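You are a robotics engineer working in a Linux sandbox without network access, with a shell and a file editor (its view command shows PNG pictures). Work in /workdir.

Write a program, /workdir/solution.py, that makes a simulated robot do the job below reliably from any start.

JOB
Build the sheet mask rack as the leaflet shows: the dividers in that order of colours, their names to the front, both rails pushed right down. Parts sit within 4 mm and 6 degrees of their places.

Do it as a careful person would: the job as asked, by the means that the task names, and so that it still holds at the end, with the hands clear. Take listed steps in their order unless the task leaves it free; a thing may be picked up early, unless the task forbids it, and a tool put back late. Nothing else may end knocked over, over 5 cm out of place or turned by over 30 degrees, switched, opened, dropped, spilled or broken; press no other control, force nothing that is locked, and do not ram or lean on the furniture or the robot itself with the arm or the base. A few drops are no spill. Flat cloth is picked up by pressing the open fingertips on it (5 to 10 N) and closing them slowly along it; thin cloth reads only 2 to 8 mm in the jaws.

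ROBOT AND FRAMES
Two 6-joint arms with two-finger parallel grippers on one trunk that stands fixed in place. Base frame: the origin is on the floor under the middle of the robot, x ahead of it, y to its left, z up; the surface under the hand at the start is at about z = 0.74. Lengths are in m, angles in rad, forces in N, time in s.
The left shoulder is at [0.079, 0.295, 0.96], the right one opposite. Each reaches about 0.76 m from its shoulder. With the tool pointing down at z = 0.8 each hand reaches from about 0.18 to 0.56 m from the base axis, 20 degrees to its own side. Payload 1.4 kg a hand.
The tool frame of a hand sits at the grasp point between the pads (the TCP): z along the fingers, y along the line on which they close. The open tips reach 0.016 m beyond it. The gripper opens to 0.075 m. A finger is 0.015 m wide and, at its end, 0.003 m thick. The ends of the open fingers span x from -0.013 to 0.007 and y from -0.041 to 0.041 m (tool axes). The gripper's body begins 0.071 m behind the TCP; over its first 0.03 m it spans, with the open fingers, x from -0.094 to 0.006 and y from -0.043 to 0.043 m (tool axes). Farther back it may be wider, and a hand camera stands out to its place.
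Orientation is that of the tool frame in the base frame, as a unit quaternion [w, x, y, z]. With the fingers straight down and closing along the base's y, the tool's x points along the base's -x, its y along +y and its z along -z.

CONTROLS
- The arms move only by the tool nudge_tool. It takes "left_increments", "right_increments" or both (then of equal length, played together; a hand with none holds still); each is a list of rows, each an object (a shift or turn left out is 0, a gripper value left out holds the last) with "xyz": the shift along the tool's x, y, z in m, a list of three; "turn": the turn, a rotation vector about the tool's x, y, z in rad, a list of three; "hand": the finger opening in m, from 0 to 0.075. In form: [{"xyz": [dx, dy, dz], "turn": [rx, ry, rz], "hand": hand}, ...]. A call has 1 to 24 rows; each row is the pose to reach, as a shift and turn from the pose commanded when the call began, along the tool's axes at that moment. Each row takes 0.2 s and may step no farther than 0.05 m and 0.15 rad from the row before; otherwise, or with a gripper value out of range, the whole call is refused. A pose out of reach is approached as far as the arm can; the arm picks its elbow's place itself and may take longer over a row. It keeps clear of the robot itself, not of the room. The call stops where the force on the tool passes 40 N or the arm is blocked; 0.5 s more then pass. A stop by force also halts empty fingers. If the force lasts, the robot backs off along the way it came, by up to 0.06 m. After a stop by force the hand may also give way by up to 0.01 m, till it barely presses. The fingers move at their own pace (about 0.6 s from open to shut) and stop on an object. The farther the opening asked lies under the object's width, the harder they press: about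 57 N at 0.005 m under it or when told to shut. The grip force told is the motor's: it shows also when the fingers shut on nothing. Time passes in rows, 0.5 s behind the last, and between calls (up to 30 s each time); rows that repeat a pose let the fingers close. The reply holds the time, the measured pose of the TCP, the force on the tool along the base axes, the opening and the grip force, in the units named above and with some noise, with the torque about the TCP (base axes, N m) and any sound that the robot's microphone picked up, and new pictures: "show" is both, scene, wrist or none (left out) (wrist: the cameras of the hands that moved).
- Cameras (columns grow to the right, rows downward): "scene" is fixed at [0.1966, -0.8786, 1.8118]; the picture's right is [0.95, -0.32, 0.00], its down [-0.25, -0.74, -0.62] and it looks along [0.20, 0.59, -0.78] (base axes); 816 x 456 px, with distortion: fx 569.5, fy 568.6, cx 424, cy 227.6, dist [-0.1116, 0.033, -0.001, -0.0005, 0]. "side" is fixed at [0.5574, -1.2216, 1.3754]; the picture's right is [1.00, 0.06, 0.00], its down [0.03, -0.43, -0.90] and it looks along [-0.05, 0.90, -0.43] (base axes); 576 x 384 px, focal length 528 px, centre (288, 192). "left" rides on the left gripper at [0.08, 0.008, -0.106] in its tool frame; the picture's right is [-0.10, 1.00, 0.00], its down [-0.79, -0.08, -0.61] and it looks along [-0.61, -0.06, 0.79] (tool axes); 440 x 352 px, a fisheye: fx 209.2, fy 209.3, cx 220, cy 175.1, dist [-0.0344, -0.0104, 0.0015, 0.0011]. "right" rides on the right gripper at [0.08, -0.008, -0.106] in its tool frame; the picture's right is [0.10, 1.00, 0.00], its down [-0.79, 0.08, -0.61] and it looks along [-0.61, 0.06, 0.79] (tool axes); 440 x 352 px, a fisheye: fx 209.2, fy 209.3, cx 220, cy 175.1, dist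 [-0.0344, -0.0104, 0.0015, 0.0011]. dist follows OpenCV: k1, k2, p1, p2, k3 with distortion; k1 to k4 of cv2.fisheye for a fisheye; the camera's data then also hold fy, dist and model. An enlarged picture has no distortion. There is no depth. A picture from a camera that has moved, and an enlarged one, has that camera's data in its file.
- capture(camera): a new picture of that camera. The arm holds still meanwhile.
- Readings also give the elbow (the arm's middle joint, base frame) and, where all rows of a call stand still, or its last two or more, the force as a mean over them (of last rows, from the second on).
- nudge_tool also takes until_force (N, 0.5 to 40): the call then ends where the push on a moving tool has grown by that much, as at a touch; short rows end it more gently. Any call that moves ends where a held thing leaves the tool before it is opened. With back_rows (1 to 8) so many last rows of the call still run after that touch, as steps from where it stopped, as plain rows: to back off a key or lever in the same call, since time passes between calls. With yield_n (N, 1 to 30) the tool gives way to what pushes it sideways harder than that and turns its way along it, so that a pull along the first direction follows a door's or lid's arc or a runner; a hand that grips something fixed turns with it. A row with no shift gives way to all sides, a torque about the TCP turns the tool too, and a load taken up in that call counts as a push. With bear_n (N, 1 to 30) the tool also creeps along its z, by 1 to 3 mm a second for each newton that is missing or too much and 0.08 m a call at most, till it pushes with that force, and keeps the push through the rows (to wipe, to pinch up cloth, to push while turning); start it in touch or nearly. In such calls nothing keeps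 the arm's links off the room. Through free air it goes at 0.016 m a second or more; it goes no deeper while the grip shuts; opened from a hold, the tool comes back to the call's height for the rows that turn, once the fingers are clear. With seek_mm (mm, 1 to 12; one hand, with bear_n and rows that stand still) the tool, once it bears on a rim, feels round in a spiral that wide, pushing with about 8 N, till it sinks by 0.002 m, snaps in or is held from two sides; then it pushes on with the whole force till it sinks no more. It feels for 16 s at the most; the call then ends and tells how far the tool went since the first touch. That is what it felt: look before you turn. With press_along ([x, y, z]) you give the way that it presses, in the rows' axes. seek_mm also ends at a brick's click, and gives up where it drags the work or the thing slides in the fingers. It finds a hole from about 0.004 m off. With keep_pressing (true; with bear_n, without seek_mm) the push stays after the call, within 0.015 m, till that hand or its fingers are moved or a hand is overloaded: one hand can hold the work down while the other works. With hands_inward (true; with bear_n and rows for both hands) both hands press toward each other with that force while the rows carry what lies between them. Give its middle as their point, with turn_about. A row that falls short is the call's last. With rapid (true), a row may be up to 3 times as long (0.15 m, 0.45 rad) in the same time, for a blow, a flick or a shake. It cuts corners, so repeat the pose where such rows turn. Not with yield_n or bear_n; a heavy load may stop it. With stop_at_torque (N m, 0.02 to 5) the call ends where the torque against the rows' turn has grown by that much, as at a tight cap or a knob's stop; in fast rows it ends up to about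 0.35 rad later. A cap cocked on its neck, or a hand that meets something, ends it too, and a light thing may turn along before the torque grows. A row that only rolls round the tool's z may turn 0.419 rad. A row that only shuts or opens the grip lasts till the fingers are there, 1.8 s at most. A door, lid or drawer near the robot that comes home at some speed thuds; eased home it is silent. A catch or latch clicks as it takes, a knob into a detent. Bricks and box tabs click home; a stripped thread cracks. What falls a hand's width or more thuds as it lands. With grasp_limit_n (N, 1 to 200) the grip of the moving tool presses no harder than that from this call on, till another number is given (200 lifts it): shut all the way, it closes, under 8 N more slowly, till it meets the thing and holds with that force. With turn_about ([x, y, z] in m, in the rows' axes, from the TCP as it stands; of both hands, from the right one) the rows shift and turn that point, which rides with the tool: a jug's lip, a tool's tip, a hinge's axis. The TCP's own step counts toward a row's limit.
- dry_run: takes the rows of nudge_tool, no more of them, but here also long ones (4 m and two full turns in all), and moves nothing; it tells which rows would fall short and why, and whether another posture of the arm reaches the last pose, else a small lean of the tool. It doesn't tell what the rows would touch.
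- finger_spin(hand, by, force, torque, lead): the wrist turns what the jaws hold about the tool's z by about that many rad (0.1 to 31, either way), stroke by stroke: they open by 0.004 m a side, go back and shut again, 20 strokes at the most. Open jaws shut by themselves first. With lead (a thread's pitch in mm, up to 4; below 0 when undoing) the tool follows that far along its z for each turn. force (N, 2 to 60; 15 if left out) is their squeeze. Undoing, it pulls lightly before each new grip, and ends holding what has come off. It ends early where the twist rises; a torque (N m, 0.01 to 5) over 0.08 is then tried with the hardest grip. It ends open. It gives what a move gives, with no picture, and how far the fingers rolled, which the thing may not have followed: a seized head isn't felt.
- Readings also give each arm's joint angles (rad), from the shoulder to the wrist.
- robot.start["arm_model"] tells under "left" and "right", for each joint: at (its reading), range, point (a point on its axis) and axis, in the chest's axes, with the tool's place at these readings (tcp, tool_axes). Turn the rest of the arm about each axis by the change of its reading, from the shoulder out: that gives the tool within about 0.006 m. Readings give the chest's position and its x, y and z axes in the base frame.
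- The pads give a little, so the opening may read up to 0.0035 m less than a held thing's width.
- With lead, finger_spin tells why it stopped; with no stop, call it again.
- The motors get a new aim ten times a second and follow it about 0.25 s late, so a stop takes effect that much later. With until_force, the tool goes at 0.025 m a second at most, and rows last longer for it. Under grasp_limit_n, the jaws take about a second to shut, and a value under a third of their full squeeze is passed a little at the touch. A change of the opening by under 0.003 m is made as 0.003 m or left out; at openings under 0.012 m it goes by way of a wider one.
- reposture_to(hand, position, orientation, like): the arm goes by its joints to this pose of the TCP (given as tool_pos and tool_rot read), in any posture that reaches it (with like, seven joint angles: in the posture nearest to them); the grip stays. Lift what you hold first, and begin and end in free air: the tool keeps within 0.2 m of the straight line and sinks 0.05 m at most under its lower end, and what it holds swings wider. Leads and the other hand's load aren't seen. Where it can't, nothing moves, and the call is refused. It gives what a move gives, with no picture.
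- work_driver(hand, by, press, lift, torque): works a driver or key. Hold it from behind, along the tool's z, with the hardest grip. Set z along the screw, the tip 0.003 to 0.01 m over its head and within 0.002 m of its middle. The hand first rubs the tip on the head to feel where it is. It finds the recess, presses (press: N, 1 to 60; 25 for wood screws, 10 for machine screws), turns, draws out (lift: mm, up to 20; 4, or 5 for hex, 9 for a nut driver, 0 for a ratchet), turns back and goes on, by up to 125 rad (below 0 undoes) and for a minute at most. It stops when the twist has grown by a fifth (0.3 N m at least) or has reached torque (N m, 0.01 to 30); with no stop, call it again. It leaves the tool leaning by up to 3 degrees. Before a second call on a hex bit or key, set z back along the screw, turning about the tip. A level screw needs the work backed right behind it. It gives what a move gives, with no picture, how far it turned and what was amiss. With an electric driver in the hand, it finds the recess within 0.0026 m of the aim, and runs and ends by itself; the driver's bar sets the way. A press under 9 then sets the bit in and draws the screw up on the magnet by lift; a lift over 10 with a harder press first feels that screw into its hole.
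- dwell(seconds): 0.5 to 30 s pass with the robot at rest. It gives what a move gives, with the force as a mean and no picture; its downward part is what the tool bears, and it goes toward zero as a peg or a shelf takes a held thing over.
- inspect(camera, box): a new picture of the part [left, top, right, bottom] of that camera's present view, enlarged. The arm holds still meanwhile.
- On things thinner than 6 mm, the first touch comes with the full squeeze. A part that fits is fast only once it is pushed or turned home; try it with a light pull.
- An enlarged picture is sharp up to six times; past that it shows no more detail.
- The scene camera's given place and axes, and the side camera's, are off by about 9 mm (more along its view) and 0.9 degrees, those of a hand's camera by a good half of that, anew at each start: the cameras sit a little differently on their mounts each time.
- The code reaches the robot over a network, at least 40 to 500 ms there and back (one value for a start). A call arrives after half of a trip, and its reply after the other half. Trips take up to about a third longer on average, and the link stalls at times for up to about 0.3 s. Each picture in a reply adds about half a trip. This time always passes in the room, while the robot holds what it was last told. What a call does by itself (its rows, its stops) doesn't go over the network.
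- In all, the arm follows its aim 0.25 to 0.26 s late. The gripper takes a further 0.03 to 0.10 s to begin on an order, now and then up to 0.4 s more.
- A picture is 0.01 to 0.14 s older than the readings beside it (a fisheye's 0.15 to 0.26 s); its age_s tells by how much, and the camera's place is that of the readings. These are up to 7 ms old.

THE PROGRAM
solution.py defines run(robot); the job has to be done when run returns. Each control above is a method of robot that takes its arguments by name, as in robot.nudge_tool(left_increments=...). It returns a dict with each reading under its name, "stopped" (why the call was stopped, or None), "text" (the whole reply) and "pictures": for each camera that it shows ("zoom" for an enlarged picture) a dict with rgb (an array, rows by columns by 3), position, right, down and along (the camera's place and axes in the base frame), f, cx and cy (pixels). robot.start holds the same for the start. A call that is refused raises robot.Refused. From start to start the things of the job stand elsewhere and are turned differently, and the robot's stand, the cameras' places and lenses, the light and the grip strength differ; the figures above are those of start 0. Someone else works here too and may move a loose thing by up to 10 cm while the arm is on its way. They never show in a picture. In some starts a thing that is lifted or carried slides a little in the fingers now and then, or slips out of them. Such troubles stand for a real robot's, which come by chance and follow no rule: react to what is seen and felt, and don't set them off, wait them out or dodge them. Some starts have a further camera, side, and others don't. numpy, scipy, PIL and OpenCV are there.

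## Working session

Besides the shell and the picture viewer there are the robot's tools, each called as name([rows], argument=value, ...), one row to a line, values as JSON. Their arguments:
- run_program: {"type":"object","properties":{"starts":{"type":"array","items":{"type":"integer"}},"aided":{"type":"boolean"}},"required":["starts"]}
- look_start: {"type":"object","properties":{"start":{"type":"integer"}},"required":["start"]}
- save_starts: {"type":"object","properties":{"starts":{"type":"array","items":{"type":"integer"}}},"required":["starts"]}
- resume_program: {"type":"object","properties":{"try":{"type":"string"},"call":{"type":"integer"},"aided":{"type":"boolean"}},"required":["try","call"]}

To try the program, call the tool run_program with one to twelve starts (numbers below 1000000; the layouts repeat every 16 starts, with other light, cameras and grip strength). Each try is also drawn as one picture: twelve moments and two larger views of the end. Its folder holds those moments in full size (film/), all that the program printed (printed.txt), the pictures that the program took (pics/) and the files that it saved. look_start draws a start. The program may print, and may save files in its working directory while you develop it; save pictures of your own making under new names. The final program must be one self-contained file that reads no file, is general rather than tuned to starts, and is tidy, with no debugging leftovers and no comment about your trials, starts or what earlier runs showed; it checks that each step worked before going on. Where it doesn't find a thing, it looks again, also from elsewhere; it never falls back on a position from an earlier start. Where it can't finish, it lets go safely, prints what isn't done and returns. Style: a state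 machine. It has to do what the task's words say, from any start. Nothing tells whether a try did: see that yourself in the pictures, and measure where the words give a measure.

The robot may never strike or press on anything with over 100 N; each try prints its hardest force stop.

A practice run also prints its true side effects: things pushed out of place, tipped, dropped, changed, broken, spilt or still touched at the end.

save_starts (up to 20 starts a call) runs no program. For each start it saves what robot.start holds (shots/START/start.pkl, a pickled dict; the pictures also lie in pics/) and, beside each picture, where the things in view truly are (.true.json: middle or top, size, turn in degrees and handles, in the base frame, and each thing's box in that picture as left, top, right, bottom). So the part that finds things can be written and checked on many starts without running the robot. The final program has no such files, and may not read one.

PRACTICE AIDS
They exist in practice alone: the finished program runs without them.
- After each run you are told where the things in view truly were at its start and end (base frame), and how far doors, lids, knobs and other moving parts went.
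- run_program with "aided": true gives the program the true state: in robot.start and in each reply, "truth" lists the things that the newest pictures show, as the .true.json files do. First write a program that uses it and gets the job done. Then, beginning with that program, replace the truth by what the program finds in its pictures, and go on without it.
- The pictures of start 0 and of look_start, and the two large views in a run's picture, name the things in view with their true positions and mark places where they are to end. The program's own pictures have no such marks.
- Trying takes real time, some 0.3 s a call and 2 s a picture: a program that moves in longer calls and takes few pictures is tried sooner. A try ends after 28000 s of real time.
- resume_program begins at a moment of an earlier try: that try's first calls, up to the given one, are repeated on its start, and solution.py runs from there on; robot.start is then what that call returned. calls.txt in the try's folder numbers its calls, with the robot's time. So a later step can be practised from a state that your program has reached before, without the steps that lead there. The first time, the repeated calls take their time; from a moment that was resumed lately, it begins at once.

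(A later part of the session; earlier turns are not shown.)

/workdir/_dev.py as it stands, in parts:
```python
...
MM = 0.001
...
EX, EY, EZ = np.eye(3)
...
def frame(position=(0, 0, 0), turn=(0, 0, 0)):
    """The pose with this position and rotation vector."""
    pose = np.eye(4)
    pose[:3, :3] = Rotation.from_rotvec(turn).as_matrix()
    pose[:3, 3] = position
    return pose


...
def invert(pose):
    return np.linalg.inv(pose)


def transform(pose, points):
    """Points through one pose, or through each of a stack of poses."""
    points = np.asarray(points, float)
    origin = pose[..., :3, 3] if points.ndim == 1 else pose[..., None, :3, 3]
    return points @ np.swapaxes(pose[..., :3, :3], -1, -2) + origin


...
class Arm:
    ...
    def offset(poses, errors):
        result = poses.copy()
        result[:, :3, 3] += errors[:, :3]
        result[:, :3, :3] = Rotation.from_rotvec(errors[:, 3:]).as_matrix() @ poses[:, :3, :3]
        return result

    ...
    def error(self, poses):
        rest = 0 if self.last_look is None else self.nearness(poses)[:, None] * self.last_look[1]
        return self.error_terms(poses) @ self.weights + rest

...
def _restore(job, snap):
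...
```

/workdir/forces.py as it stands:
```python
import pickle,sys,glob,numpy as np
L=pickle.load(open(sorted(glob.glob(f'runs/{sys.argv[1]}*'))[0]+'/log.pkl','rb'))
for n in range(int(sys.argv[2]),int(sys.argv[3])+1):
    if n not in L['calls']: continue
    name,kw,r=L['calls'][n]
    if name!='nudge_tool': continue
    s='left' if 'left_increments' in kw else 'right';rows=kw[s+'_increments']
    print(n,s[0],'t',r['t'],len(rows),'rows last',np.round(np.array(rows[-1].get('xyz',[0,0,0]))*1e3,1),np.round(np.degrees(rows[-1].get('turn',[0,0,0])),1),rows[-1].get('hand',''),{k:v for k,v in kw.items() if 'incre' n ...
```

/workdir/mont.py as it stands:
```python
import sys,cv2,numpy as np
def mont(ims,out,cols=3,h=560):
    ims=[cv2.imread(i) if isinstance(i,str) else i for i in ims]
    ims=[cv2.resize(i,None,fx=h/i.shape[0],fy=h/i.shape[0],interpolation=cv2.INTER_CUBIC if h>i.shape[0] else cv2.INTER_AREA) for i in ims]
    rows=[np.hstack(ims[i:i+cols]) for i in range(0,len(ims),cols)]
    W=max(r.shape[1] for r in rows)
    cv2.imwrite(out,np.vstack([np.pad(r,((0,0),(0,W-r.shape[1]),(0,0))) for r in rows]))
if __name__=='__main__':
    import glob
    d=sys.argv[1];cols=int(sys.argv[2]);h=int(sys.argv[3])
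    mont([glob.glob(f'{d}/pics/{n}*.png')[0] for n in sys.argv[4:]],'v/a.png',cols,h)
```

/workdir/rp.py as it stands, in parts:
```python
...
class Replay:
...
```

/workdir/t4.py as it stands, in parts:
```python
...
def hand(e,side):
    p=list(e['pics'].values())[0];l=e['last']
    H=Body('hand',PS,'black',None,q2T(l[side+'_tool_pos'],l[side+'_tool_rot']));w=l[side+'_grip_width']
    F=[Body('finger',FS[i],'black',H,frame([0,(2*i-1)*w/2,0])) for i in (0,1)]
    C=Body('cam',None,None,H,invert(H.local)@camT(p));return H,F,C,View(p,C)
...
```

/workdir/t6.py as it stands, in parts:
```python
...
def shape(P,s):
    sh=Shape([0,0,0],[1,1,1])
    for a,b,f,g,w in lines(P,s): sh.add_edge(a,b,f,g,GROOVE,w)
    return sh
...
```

View /workdir/v/a.png

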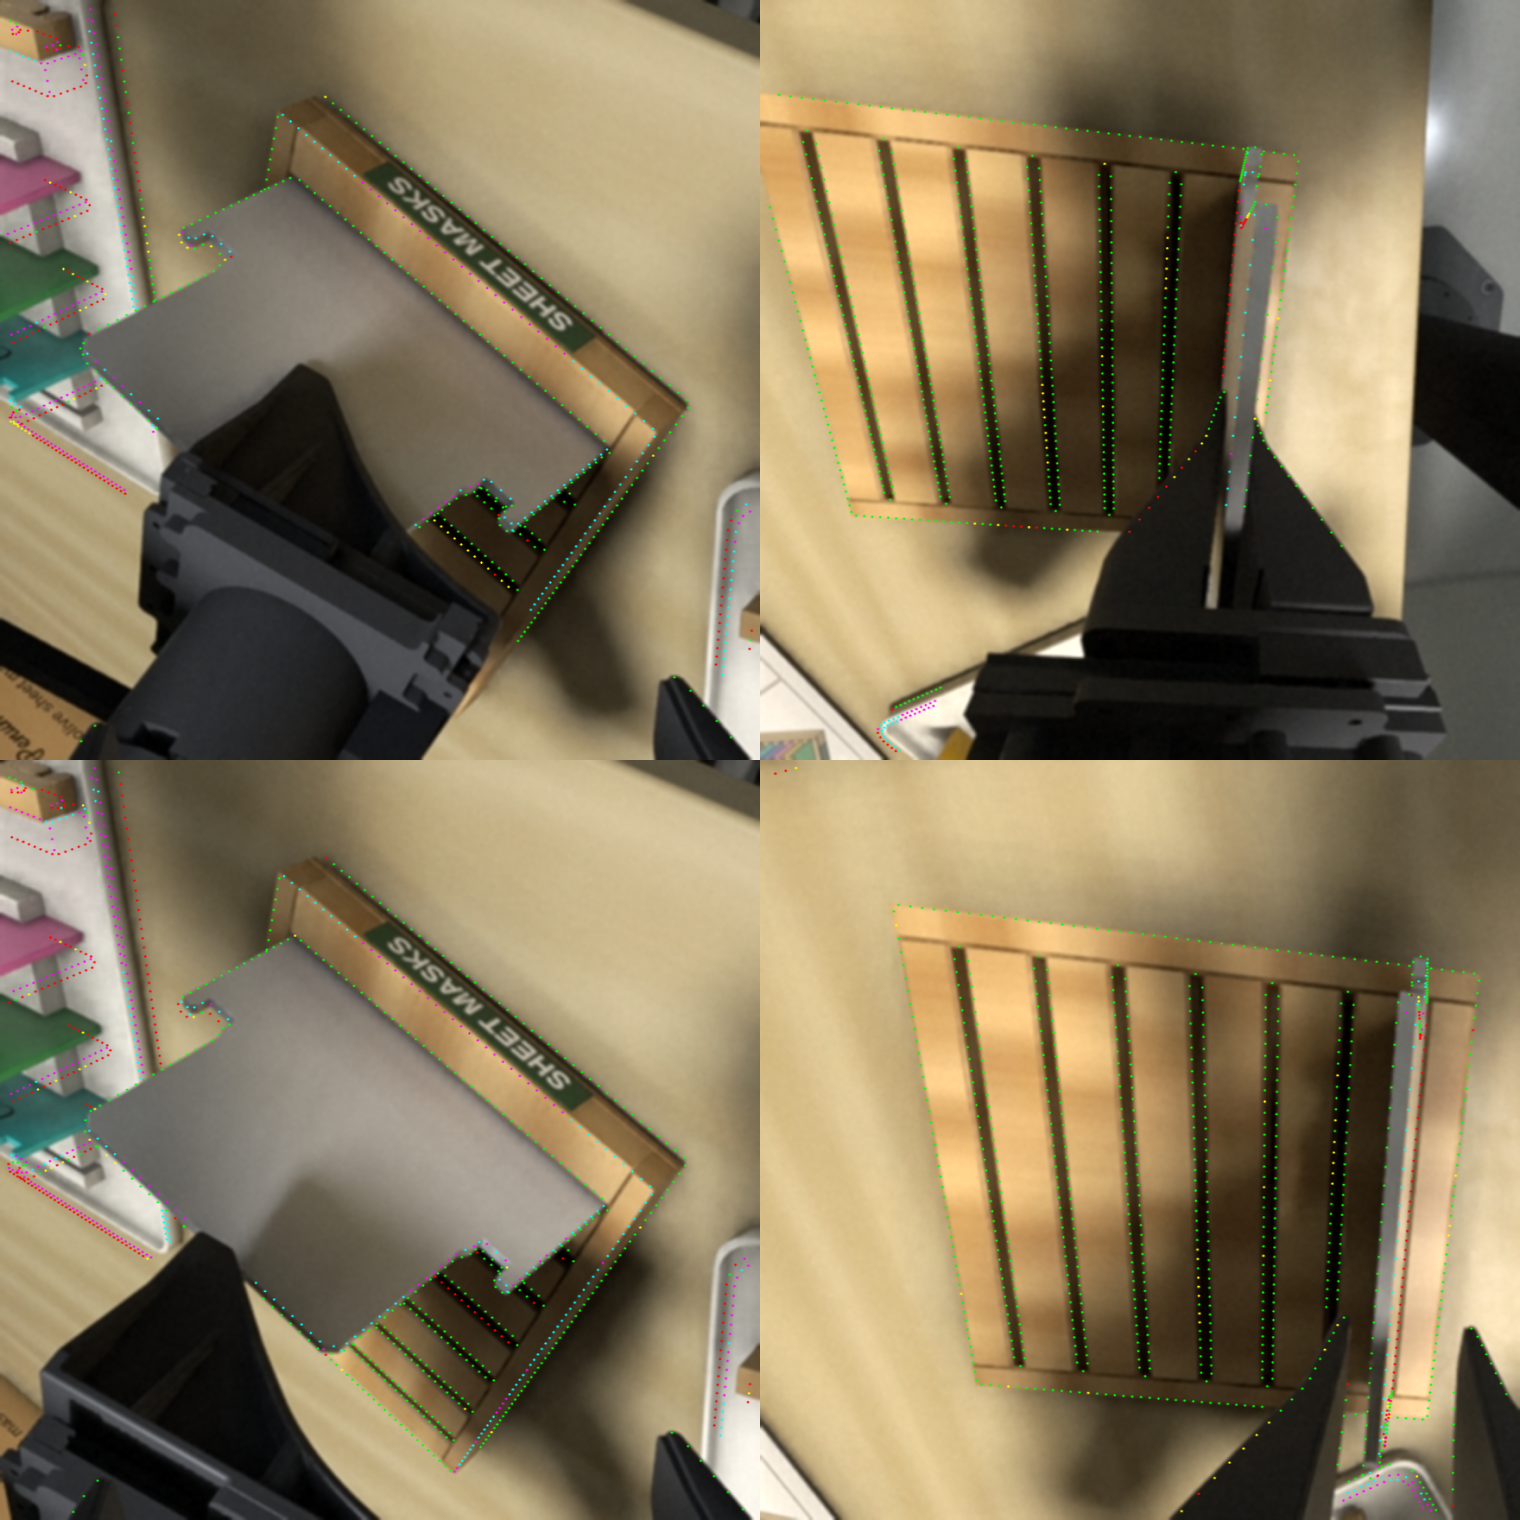

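```bash
cd /workdir && cat > chk.py <<'E'
"""python3 chk.py RUN [limit_mm]: model vs truth of the part at hand, relative to the base, after every look (aided runs)"""
import sys,rp
from rp import *
import _dev
R=Replay(sys.argv[1]);lim=float(sys.argv[2]) if len(sys.argv)>2 else 2.5
S=R.log['snaps'];errs=[]
for a,b in zip(S,S[1:]):
    if a[1]!='cell.look' or a[2][0][1]!=('@ref','base'): continue
    _dev._restore(R.job,b[3]);p=R.job.part;c=R.cell
    if p is None or not p.known: continue
    T=[t for n in range(a[0]+1,min(a[0]+3,b[0]+1)) for t in R.log['calls'][n][2].get('truth') or []]
    B=[t for t in T if t['name']=='grooved base'];P=[t for t in T if t['name']==p.name or p.is_rail and 'rail' in t['name']]
    if not B or not P: continue
    tb=frame([*B[0]['centre'][:2],B[0]['centre'][2]-.0115],EZ*np.radians(B[0]['yaw']+90))
    m=transform(invert(c.base.pose)@p.pose,(p.shape.low+p.shape.high)/2)
    e=min((m-transform(invert(tb),t['centre']) for t in P),key=np.linalg.norm)/MM
    if np.linalg.norm(m[:2])<.16 and (p.parent is c.base or isinstance(p.parent.shape,PalmShape)):
        errs.append(e)
        if np.abs(e).max()>lim: print(b[0],p.name,'held' if p.parent is not c.base else '',e.round(1))
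errs=np.array(errs);print(len(errs),'median',np.median(errs,0).round(1),'p90',np.percentile(np.abs(errs),90,axis=0).round(1))
E
python3 chk.py 017_start1 | head -30; python3 chk.py 017_start6
```

```text
44 back plate held [ 24.2   3.4 -26.6]
57 back plate  [-0.9  1.5  2.7]
66 back plate  [-0.1  1.1  2.7]
72 back plate  [-0.1  2.5  2.6]
80 back plate  [0.3 0.9 2.6]
82 back plate  [0.2 1.  2.6]
87 back plate held [-5.6 -0.2 29.8]
94 back plate held [ 25.3   2.6 -26.9]
143 olive divider held [ 27.9   1.2 -27.4]
176 cucumber divider held [ 21.2   2.  -26.8]
208 blueberry divider held [ 24.   -3.1 -24.9]
212 blueberry divider held [2.1 3.3 0.5]
251 pomegranate divider held [ 28.4  -5.5 -25.2]
283 honey divider held [ 24.5  -4.1 -25.7]
319 aloe divider held [ 22.1  -2.7 -24.1]
352 left rail held [  3.6 -19.4 -28.4]
358 left rail held [-1.6  4.7 11.5]
403 right rail held [  2.8  19.9 -28.3]
413 right rail held [-19.1  -3.    0.9]
415 right rail held [-17.1   0.1 -11.4]
417 right rail held [-42.8   3.  -14.8]
506 right rail held [-44.5  26.9 -46.1]
516 right rail held [-6.1 -6.  11.9]
520 right rail held [ 5.  -0.  -1.9]
523 right rail held [-2.7 -1.  -0.5]
532 right rail held [-4.7 -8.1  4.5]
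534 right rail held [ 0.9 -3.3  0.2]
538 right rail held [ 1.9 -4.6 11.2]
543 right rail held [ 3.1 -0.7 -4.7]
553 right rail  [ 6.  -0.1 -1. ]
68 back plate held [ 27.7   0.7 -26.6]
72 back plate held [-0.5 -0.8 -6.6]
100 back plate held [-4.3  0.1 29.7]
106 back plate held [ 23.6  -0.9 -26.9]
110 back plate held [ 0.9 -0.4  3.8]
154 olive divider held [ 27.6 -16.8 -33.3]
162 olive divider held [ 0.   1.  -2.9]
166 olive divider held [ 3.1 -1.8 -0.5]
173 olive divider held [ 3.1 -0.6 -0.6]
177 olive divider held [ 1.9  0.4 -3.2]
206 cucumber divider held [22.9 -9.2 -6.8]
248 blueberry divider held [ 25.3  -3.4 -25.6]
280 pomegranate divider held [ 24.3 -10.4 -26.2]
286 pomegranate divider held [ 1.3  0.9 -2.8]
329 honey divider held [ 22.2   0.7 -30.4]
333 honey divider held [3.4 1.3 2.4]
365 aloe divider held [ 17.5  -3.7 -26.2]
405 left rail held [ -1.  -18.  -29.3]
412 left rail held [ 2.9 -1.4 -1.5]
414 left rail held [ 2.5 -0.8 -1.4]
418 left rail held [3.5 2.5 9.4]
422 left rail held [5.7 2.7 2.9]
428 left rail held [  1.8  -7.6 -26.7]
430 left rail held [ 17.  -13.1 -53.3]
450 left rail held [ 23.4 -13.1 -16.1]
469 left rail held [  3.2 -14.3 -29. ]
508 right rail held [  4.8  14.1 -27.8]
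537 right rail  [-3.   0.4 -2.3]
74 median [ 1.1 -0.3 -0.7] p90 [20.8  8.7 26.8]
```

```bash
cd /workdir && python3 - <<'E'
s=open('chk.py').read()
s=s.replace("    if p is None or not p.known: continue\n","""    if p is None or not p.known: continue
    for arm in c.arms.values():
        if arm.last_look is not None and arm.side+' arm' in [x[1] for x in a[2][0][0]]: r=arm.last_look[0][None];arm.hand.local=arm.offset(r,arm.error(r))[0]
""").replace("print(b[0],","print(a[0]+len(a[2][0][0]),")
open('chk.py','w').write(s)
E
python3 chk.py 017_start1 | awk '$1<420'; python3 chk.py 017_start6; grep -E "^\s*(10[2-9]|11[0-9]|15[0-9]|16[0-9]|17[0-9]|20[2-9]) " runs/017_start6/trace.txt | cut -c1-190
```

```text
57 back plate  [-0.9  1.5  2.7]
65 back plate  [-0.1  1.1  2.7]
71 back plate  [-0.1  2.5  2.6]
79 back plate  [0.3 0.9 2.6]
81 back plate  [0.2 1.  2.6]
83 back plate held [-4.8  3.6 15.3]
412 right rail held [-50.1  -4.3  21.1]
415 right rail held [-51.7  -1.    8. ]
417 right rail held [-42.8   3.  -14.8]
80 median [ 0.3  0.2 -0.4] p90 [6.  2.  4.9]
66 back plate held [ 1.   0.1 -3.9]
96 back plate held [-1.8 -0.1 15.2]
414 left rail held [ 2.5 -0.8 -1.4]
427 left rail held [ -0.7 -11.  -40.2]
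430 left rail held [ 17.  -13.1 -53.3]
448 left rail held [ 3.1  0.4 -0. ]
537 right rail  [-3.   0.4 -2.3]
74 median [ 1.  -0.4 -0.7] p90 [2.2 1.  1.7]
102 t185 cpu39 ALIGN back plate right y-14 z95 h+1 l-45
      104 look ok base 7.1/0.9 Rhand 5.9/1.3 Lhand 10.2/0.8 load 7.6/1.0 [l 319 0.98] (110 0.95) [r 343 0.81] (71 0.79) off [-23.34  -0.75  46.63   0.05   0.84  -0.22]
      108 look ok base 0.3/0.0 Rhand 5.3/0.8 Lhand 0.3/0.2 load 3.0/0.7 [l 331 0.98] (106 0.96) [r 415 0.79] (76 0.87) off [ 0.22  1.27 18.11  2.2   0.53 -0.23]
      112 look ok base 0.4/0.0 Rhand 0.4/0.2 Lhand 0.6/0.2 load 0.4/0.1 [l 341 0.99] (107 0.92) [r 412 0.79] (77 0.87) off [-0.08  2.84 23.12  3.51 -0.01  0.14]
112 t194 cpu40 INSERT back plate right y-24 z96 h+1 l-44
      115 look ok base 0.7/0.0 Rhand 3.3/0.6 Lhand 0.5/0.4 load 0.9/0.5 [l 339 0.95] (79 0.95) [r 464 0.78] (65 0.77) off [-0.07  0.15  0.39  0.72  0.18 -0.28]
115 t198 cpu41 RELEASE back plate right y-26 z95 h+1 l-45
117 t203 cpu41 VERIFY back plate right 
150 t284 cpu55 ALIGN olive divider right y-45 z56 h+1 l-45
      152 look ok base 1.2/0.1 Rhand 2.6/0.5 Lhand 2.3/0.6 load 13.1/1.5 [l 442 0.97] (123 0.95) [r 437 0.68] (98 0.75) off [-25.31  13.57  55.35  -1.09  -0.04  -0.96]
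      156 look ok base 0.5/0.0 Rhand 2.5/0.6 Lhand 0.2/0.4 load 2.7/0.5 [l 494 0.94] (120 0.94) [r 541 0.69] (100 0.76) off [ 1.54  1.13 21.9   3.04 -0.23  0.52]
      160 look ok base 0.3/0.0 Rhand 1.5/0.5 Lhand 0.5/0.3 load 2.4/0.4 [l 493 0.94] (119 0.95) [r 533 0.72] (101 0.79) off [ 1.53  1.67 24.42  3.28 -0.57  0.26]
      164 look ok base 0.3/0.0 Rhand 2.6/0.4 Lhand 0.3/0.1 load 2.2/0.5 [l 481 0.97] (121 0.96) [r 518 0.69] (100 0.71) off [-2.12  3.08 22.1   2.58  0.59 -0.26]
      168 look ok base 0.3/0.0 Rhand 2.3/0.6 Lhand 0.2/0.1 load 1.3/0.2 [l 486 0.96] (120 0.95) [r 534 0.71] (100 0.75) off [ 0.83  3.86 22.86  3.24 -0.49  0.5 ]
      172 look ok base 0.1/0.0 Rhand 1.8/0.5 Lhand 0.2/0.1 load 1.3/0.3 [l 485 0.97] (121 0.95) [r 519 0.68] (101 0.70) off [-1.64  3.07 22.93  3.21  0.49  0.11]
173 t310 cpu61 INSERT olive divider right y-56 z54 h+1 l-45
      176 look ok base 0.2/0.0 Rhand 2.6/0.6 Lhand 0.3/0.1 load 0.3/0.5 [l 470 0.96] (83 0.94) [r 563 0.70] (73 0.71) off [ 1.03 -0.31  1.97  0.67 -0.39 -0.37]
      179 look ok base 0.2/0.0 Rhand 1.0/0.4 Lhand 0.2/0.1 load 0.4/0.1 [l 471 0.97] (82 0.96) [r 560 0.70] (74 0.72) off [ 1.24  0.07  0.18  0.23 -0.24 -0.18]
179 t317 cpu62 RELEASE olive divider right y-57 z54 h+1 l-46
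202 t370 cpu69 ALIGN cucumber divider right y-1 z78 h+1 l+0
      204 look ok base 0.9/0.4 Rhand 12.2/1.6 Lhand 1.1/0.7 load 19.0/0.8 [l 356 0.93] (103 0.97) [r 525 0.94] (66 0.84) off [-20.71   8.94  29.87   0.23   0.51  -1.11]
      208 look ok base 0.1/0.0 Rhand 1.9/0.6 Lhand 0.8/0.3 load 0.5/0.2 [l 412 0.93] (110 0.97) [r 551 0.94] (67 0.96) off [ 1.01  1.53 22.58  3.27  0.5  -0.14]
208 t374 cpu71 INSERT cucumber divider right y+1 z97 h+1 l+0
```

```bash
cd /workdir && python3 rp.py 017_start6 168 && grep -E "calibrate" runs/017_start6/trace.txt runs/017_start1/trace.txt | head
```

```text
168 cell.look True
runs/017_start6/trace.txt:      2 calibrate ok
runs/017_start6/trace.txt:      13 calibrate ok
runs/017_start1/trace.txt:      2 calibrate ok
runs/017_start1/trace.txt:      14 calibrate ok
```

View /workdir/v/a.png

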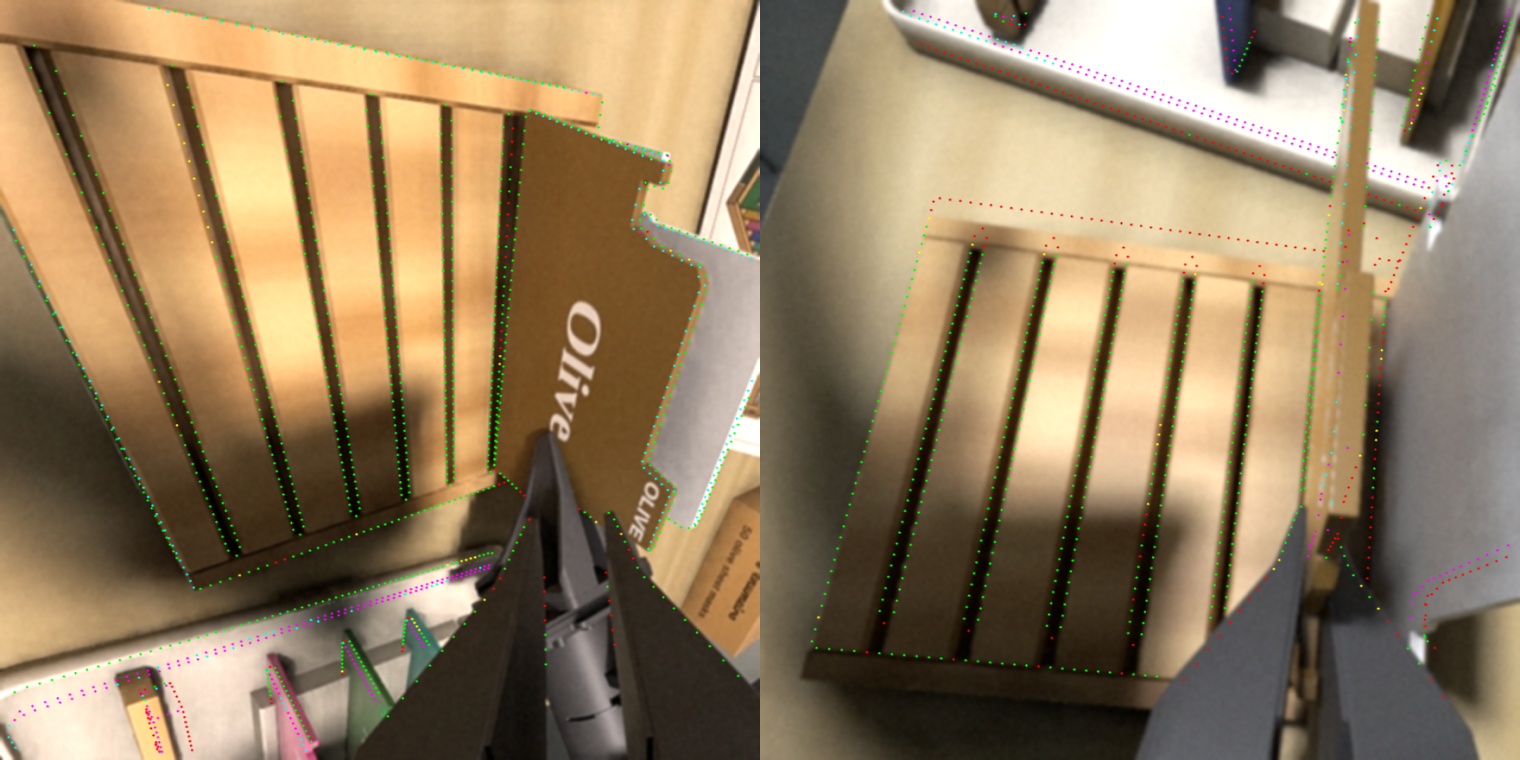

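```bash
cd /workdir && grep -E "^\s*(53[7-9]|54[0-5]) " runs/017_start6/trace.txt | cut -c1-150; python3 rp.py 017_start6 542 544 427
```

```text
      537 look ok base 4.2/0.1 Rhand 1.6/0.3 [r 677 0.82] off [-0.26  0.92  0.    0.    0.    0.09] sway 0.9 0.0 0.9 1.1 0.2 0.1 0.3
537 t1030 cpu189 NEXT_PART right rail right 
537 t1030 cpu189 TIDY_UP  right 
      540 look ok Rtray 0.3/0.0 Rhand 1.2/1.2 [r 75 0.95]
      542 look ok Rtray 0.6/0.0 Rhand 0.2/0.2 [r 59 0.95]
      544 look FAIL [r 37 0.95]
      545 look FAIL [r 37 0.95]
545 t1042 cpu190 RECOVER  right 
542 cell.look True
544 cell.look False
427 cell.look True
```

View /workdir/v/a.png

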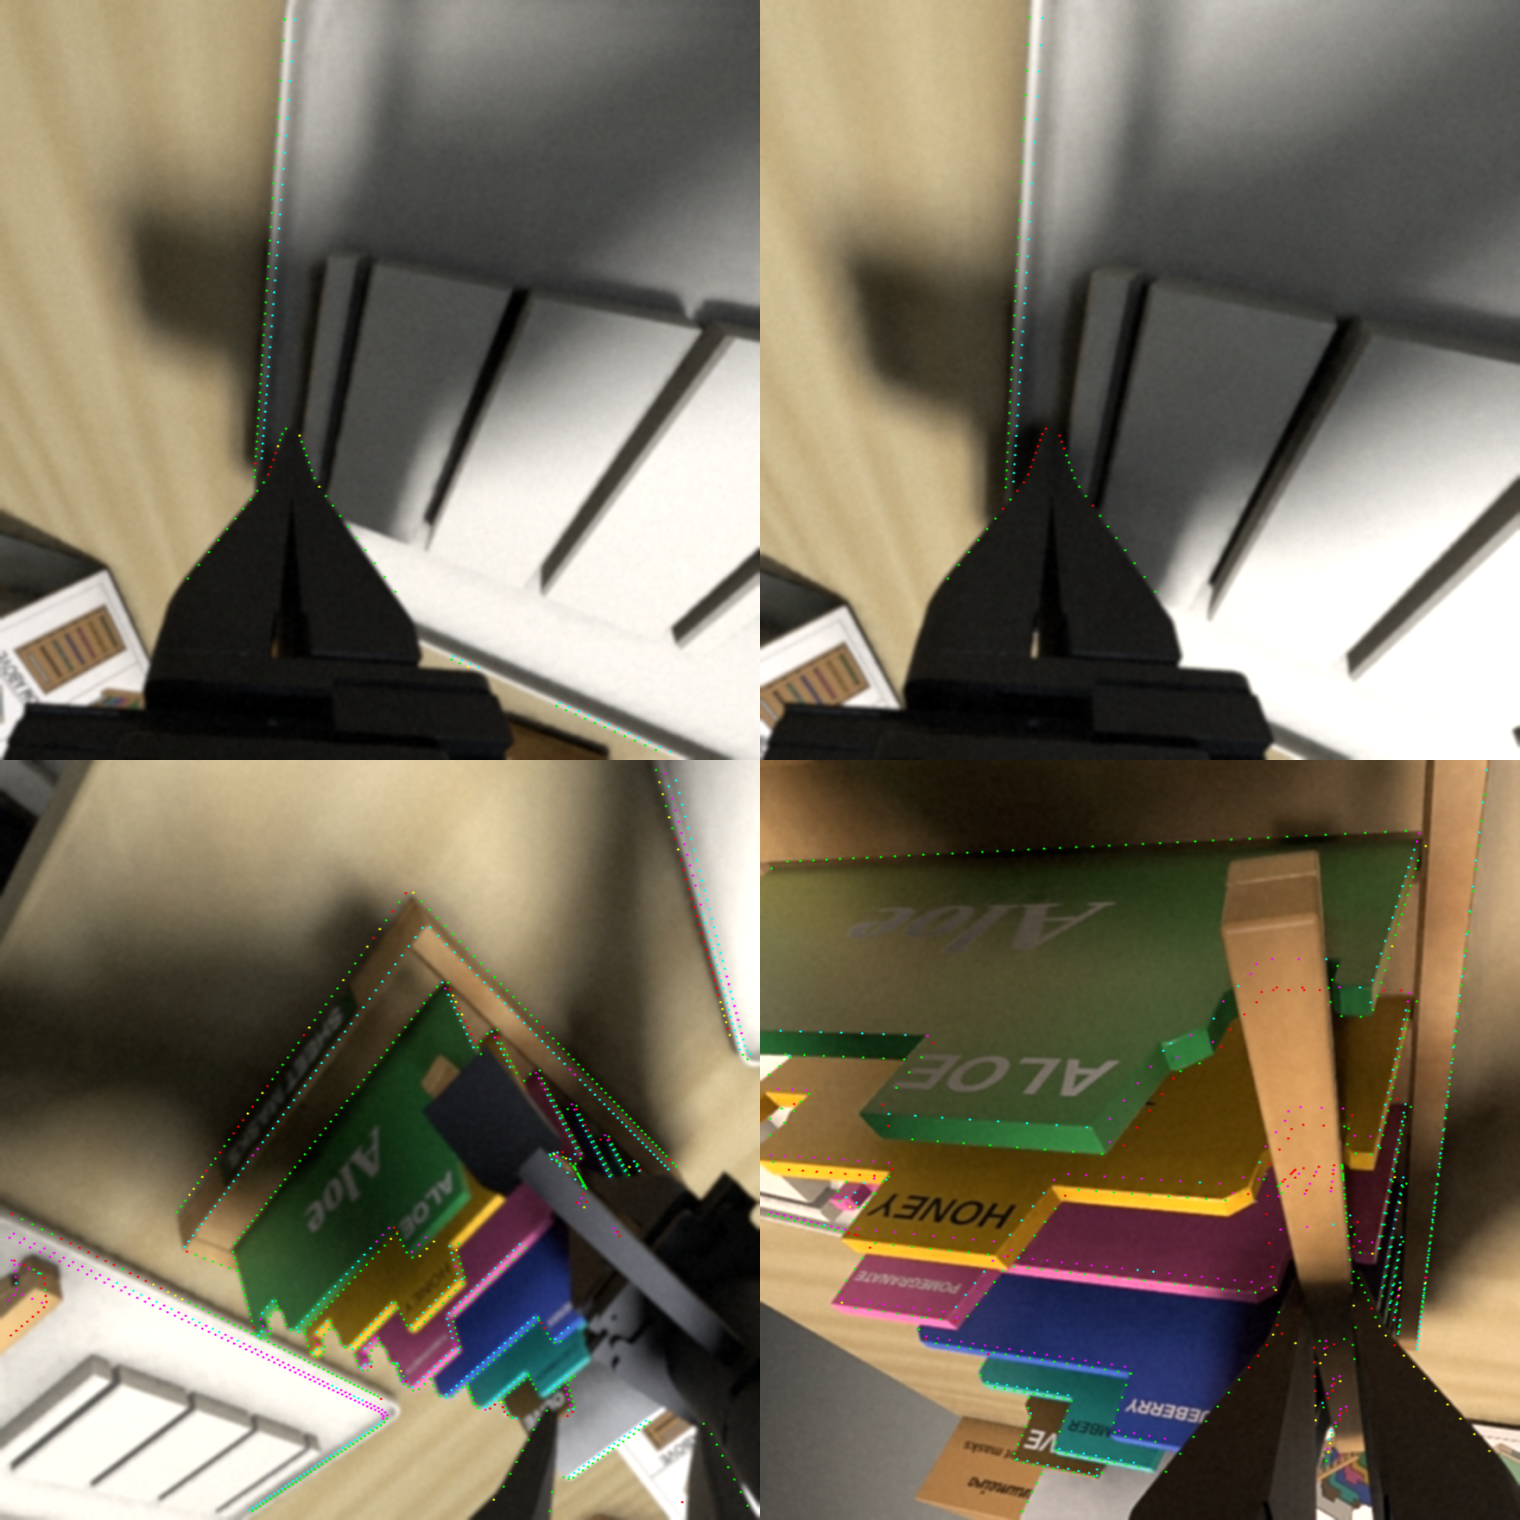

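```bash
cd /workdir && grep -E "^\s*(35[0-9]|36[0-9]|38[0-3]) " runs/017_start1/trace.txt | sed -E 's/base [0-9.\/]+ //; s/[RL]hand [0-9.\/]+ //g' | cut -c1-200; python3 forces.py 017_start1 355 368; echo;  grep -E "^\s*(41[0-9]|42[0-7]|47[0-9]|51[0-9]|52[0-2]) " runs/017_start6/trace.txt | sed -E 's/base [0-9.\/]+ //; s/[RL]hand [0-9.\/]+ //g' | cut -c1-200; python3 forces.py 017_start6 415 426
```

```text
      350 look ok load 2.5/1.5 [l 464 0.84] (140 0.97) [r 525 0.94] (65 0.95) off [ 23.4    0.49  53.08  21.01  -1.24 178.47] sway 0.6 -0.9 4.8 1.1 0.9 0.8 0.7
      354 look ok load 0.2/0.2 [l 458 0.84] (145 0.97) [r 522 0.93] (63 0.97) off [  3.29  -1.03  25.03  21.69  -0.   178.37] sway 0.0 -1.6 4.7 0.9 1.1 0.7 0.7
354 t714 cpu112 INSERT left rail right y-18 z28 h-1 l+21
      357 look ok load 0.3/0.1 [l 443 0.86] (131 0.95) [r 479 0.95] (62 0.96) off [  -1.04   -5.01   12.6   -20.11   -1.66 -178.77] sway 3.0 0.6 4.8 3.5 3.0 4.6 3.8
358 t724 cpu114 ALIGN left rail right y-18 z28 h-1 l+21
      360 look ok load 0.5/0.7 [l 443 0.85] (142 0.95) [r 516 0.96] (70 0.97) off [  0.63  -3.94  24.74  22.55  -0.65 178.24] sway 3.1 0.2 4.9 4.3 3.7 5.0 4.5
      364 look ok load 0.2/0.5 [l 434 0.86] (144 0.97) [r 518 0.93] (70 0.97) off [   3.13   -3.56   24.2   -21.36    0.25 -178.64] sway 3.3 0.2 4.8 4.2 3.8 5.0 4.5
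364 t730 cpu117 INSERT left rail right y-18 z28 h-1 l+21
      367 look ok load 0.3/0.2 [l 415 0.80] (110 0.93) [r 482 0.92] (57 0.96) off [  -3.29    0.09    3.96  -21.87    0.28 -178.51] sway 0.1 0.3 0.8 0.9 0.6 0.5 0.5
367 t736 cpu119 RELEASE left rail right y-18 z28 h-1 l+21
369 t741 cpu119 PRESS left rail right 
381 t761 cpu121 VERIFY left rail right 
355 r t 720.3 18 rows last [ 8.5 -0.  23.3] [ 0.  -0.  -0.3]  {'until_force': 10} p [0.4234, -0.1092, 0.8335] F [-0.8, 0.0, 0.9] T [0.02, -0.04, -0.03] w 0.0112 STOP
358 r t 724.2 5 rows last [ -2.7   1.1 -14.1] [ 1.2  1.1 -0.4]  {} p [0.4223, -0.1048, 0.8466] F [-1.7, -0.9, 0.3] T [0.06, 0.01, 0.02] w 0.0112 
361 r t 727.8 5 rows last [ 0.   2.2 -1.1] [-0.5 -0.5 -0.1]  {} p [0.4221, -0.1027, 0.846] F [0.4, -0.1, -0.4] T [0.02, 0.02, -0.01] w 0.0112 
362 r t 729.5 5 rows last [-0.6  0.1 -0.9] [-0.1 -0.1  0. ]  {} p [0.4221, -0.1027, 0.8461] F [-0.4, 0.2, -0.6] T [0.01, 0.02, 0.02] w 0.0112 
365 r t 736.0 17 rows last [10.5 -0.  21.8] [ 0.4 -0.1 -0. ]  {'until_force': 13} p [0.4174, -0.1085, 0.8255] F [-1.1, -1.2, 1.1] T [-0.01, 0.02, -0.02] w 0.0112 
368 r t 739.3 3 rows last [0. 0. 0.] [0. 0. 0.] 0.015 {} p [0.419, -0.1081, 0.8259] F [-0.5, -0.5, -0.7] T [0.0, -0.03, 0.02] w 0.0151 

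      411 look ok load 0.1/0.1 [r 375 0.93] (10 0.82) [l 515 0.96] (72 0.97) off [ 3.89 -1.02 24.62  0.37 13.79 -0.37] sway 3.3 -0.6 4.5 0.4 5.2 5.1 5.0
      414 look ok load 0.0/0.0 [r 380 0.92] (9 0.81) [l 528 0.96] (72 0.97) off [ 2.88 -1.79 25.    0.06 14.29  0.04] sway 3.0 -0.4 4.5 0.5 5.2 5.1 5.1
414 t779 cpu140 INSERT left rail left y+19 z31 h+1 l+20
      417 look ok load 0.5/0.7 [r 385 0.91] (12 0.69) [l 473 0.97] (70 0.97) off [-0.55  0.01 12.59  0.1  12.46  0.36] sway -0.1 -1.0 5.1 -0.2 5.0 4.4 0.5
418 t791 cpu143 ALIGN left rail left y+18 z30 h+1 l+21
      420 look ok load 0.1/0.1 [r 379 0.91] (8 0.66) [l 527 0.95] (73 0.97) off [ 0.19  0.15 21.85  0.33 13.81 -0.1 ] sway -0.0 -0.4 5.2 0.3 5.1 4.7 0.7
      424 look ok load 0.1/0.1 [r 392 0.91] (9 0.80) [l 527 0.96] (73 0.97) off [ 3.91 -4.5  26.39 -0.   14.28  0.07] sway 0.0 0.1 5.0 0.6 5.3 4.8 0.7
424 t798 cpu149 INSERT left rail left y+19 z31 h+1 l+21
      427 look ok load 39.6/54.3 [r 390 0.89] (10 0.64) [l 495 0.79] (40 0.49) off [-13.1   11.89 -31.13  54.31  12.98  -6.28] sway -1.1 -0.3 -0.0 0.0 0.6 0.4 1.8
      471 look ok load 0.1/0.2 [r 494 0.92] (90 0.89) [l 503 0.95] (75 0.96) off [ 2.6   0.4  24.29 -0.18 14.4  -0.28] sway 0.5 0.5 0.6 0.5 0.7 -3.2 -3.2
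471 t912 cpu171 INSERT left rail left y+19 z30 h+1 l+22
      474 look ok load 0.3/0.6 [r 502 0.93] (39 0.91) [l 447 0.97] (63 0.94) off [-3.69 -1.67  1.84 -0.1  13.54 -0.18] sway 0.6 0.2 0.5 0.8 0.9 1.1 1.0
474 t919 cpu173 RELEASE left rail left y+19 z30 h+1 l+23
476 t924 cpu173 PRESS left rail left 
      510 look ok load 0.5/1.4 [l 468 0.95] (89 0.95) [r 502 0.94] (64 0.95) off [ -2.34  -4.33  24.99 -24.66  -0.16 178.2 ] sway 3.8 2.2 3.4 4.1 3.6 3.5 3.3
      514 look ok load 0.1/0.2 [l 469 0.94] (88 0.96) [r 478 0.93] (72 0.97) off [ -5.52  -2.52  23.55 -21.46  -0.13 178.35] sway 3.8 2.1 3.4 4.0 3.6 3.5 3.2
      517 look ok load 0.2/0.7 [l 469 0.95] (87 0.97) [r 485 0.93] (72 0.96) off [ -3.84  -3.09  24.98 -20.42  -0.05 178.64] sway 3.8 2.0 3.4 4.0 3.7 3.6 3.3
517 t991 cpu184 INSERT right rail right y-18 z28 h-1 l+20
      520 look ok load 0.6/0.5 [l 465 0.95] (45 0.95) [r 438 0.94] (64 0.95) off [   3.85   -1.78    4.64   21.53    0.84 -178.56] sway 1.2 0.2 1.5 1.5 1.2 1.4 1.3
520 t997 cpu185 RELEASE right rail right y-18 z29 h-1 l+21
522 t1002 cpu185 PRESS right rail right 
415 l t 785.6 18 rows last [10.5  0.4 22.3] [-0.2 -0.1  0.1]  {'until_force': 10} p [0.4614, -0.0539, 0.8486] F [-1.3, 1.4, -1.4] T [0.02, -0.05, -0.01] w 0.0108 STOP
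418 l t 790.8 5 rows last [ -7.    1.2 -11.8] [ 1.6 -0.  -0.2]  {} p [0.463, -0.0499, 0.8587] F [1.0, -0.3, -0.7] T [0.04, 0.01, 0.0] w 0.0108 
421 l t 795.9 5 rows last [-5.   2.  -2.6] [ 0.2 -0.4 -0.1]  {} p [0.4671, -0.0456, 0.8611] F [0.3, 0.0, -1.5] T [0.02, 0.01, 0.0] w 0.0108 
422 l t 797.5 5 rows last [ 0.4 -1.1 -0.9] [-0.  -0.1  0.1]  {} p [0.4668, -0.0463, 0.863] F [0.5, -0.7, -0.9] T [0.0, 0.0, -0.02] w 0.0108 
425 l t 804.5 18 rows last [13.9 -0.  22.7] [-0.2  0.   0.1]  {'until_force': 13} p [0.4625, -0.0554, 0.8399] F [0.9, 0.0, 1.0] T [0.04, -0.05, 0.0] w 0.0108 
```

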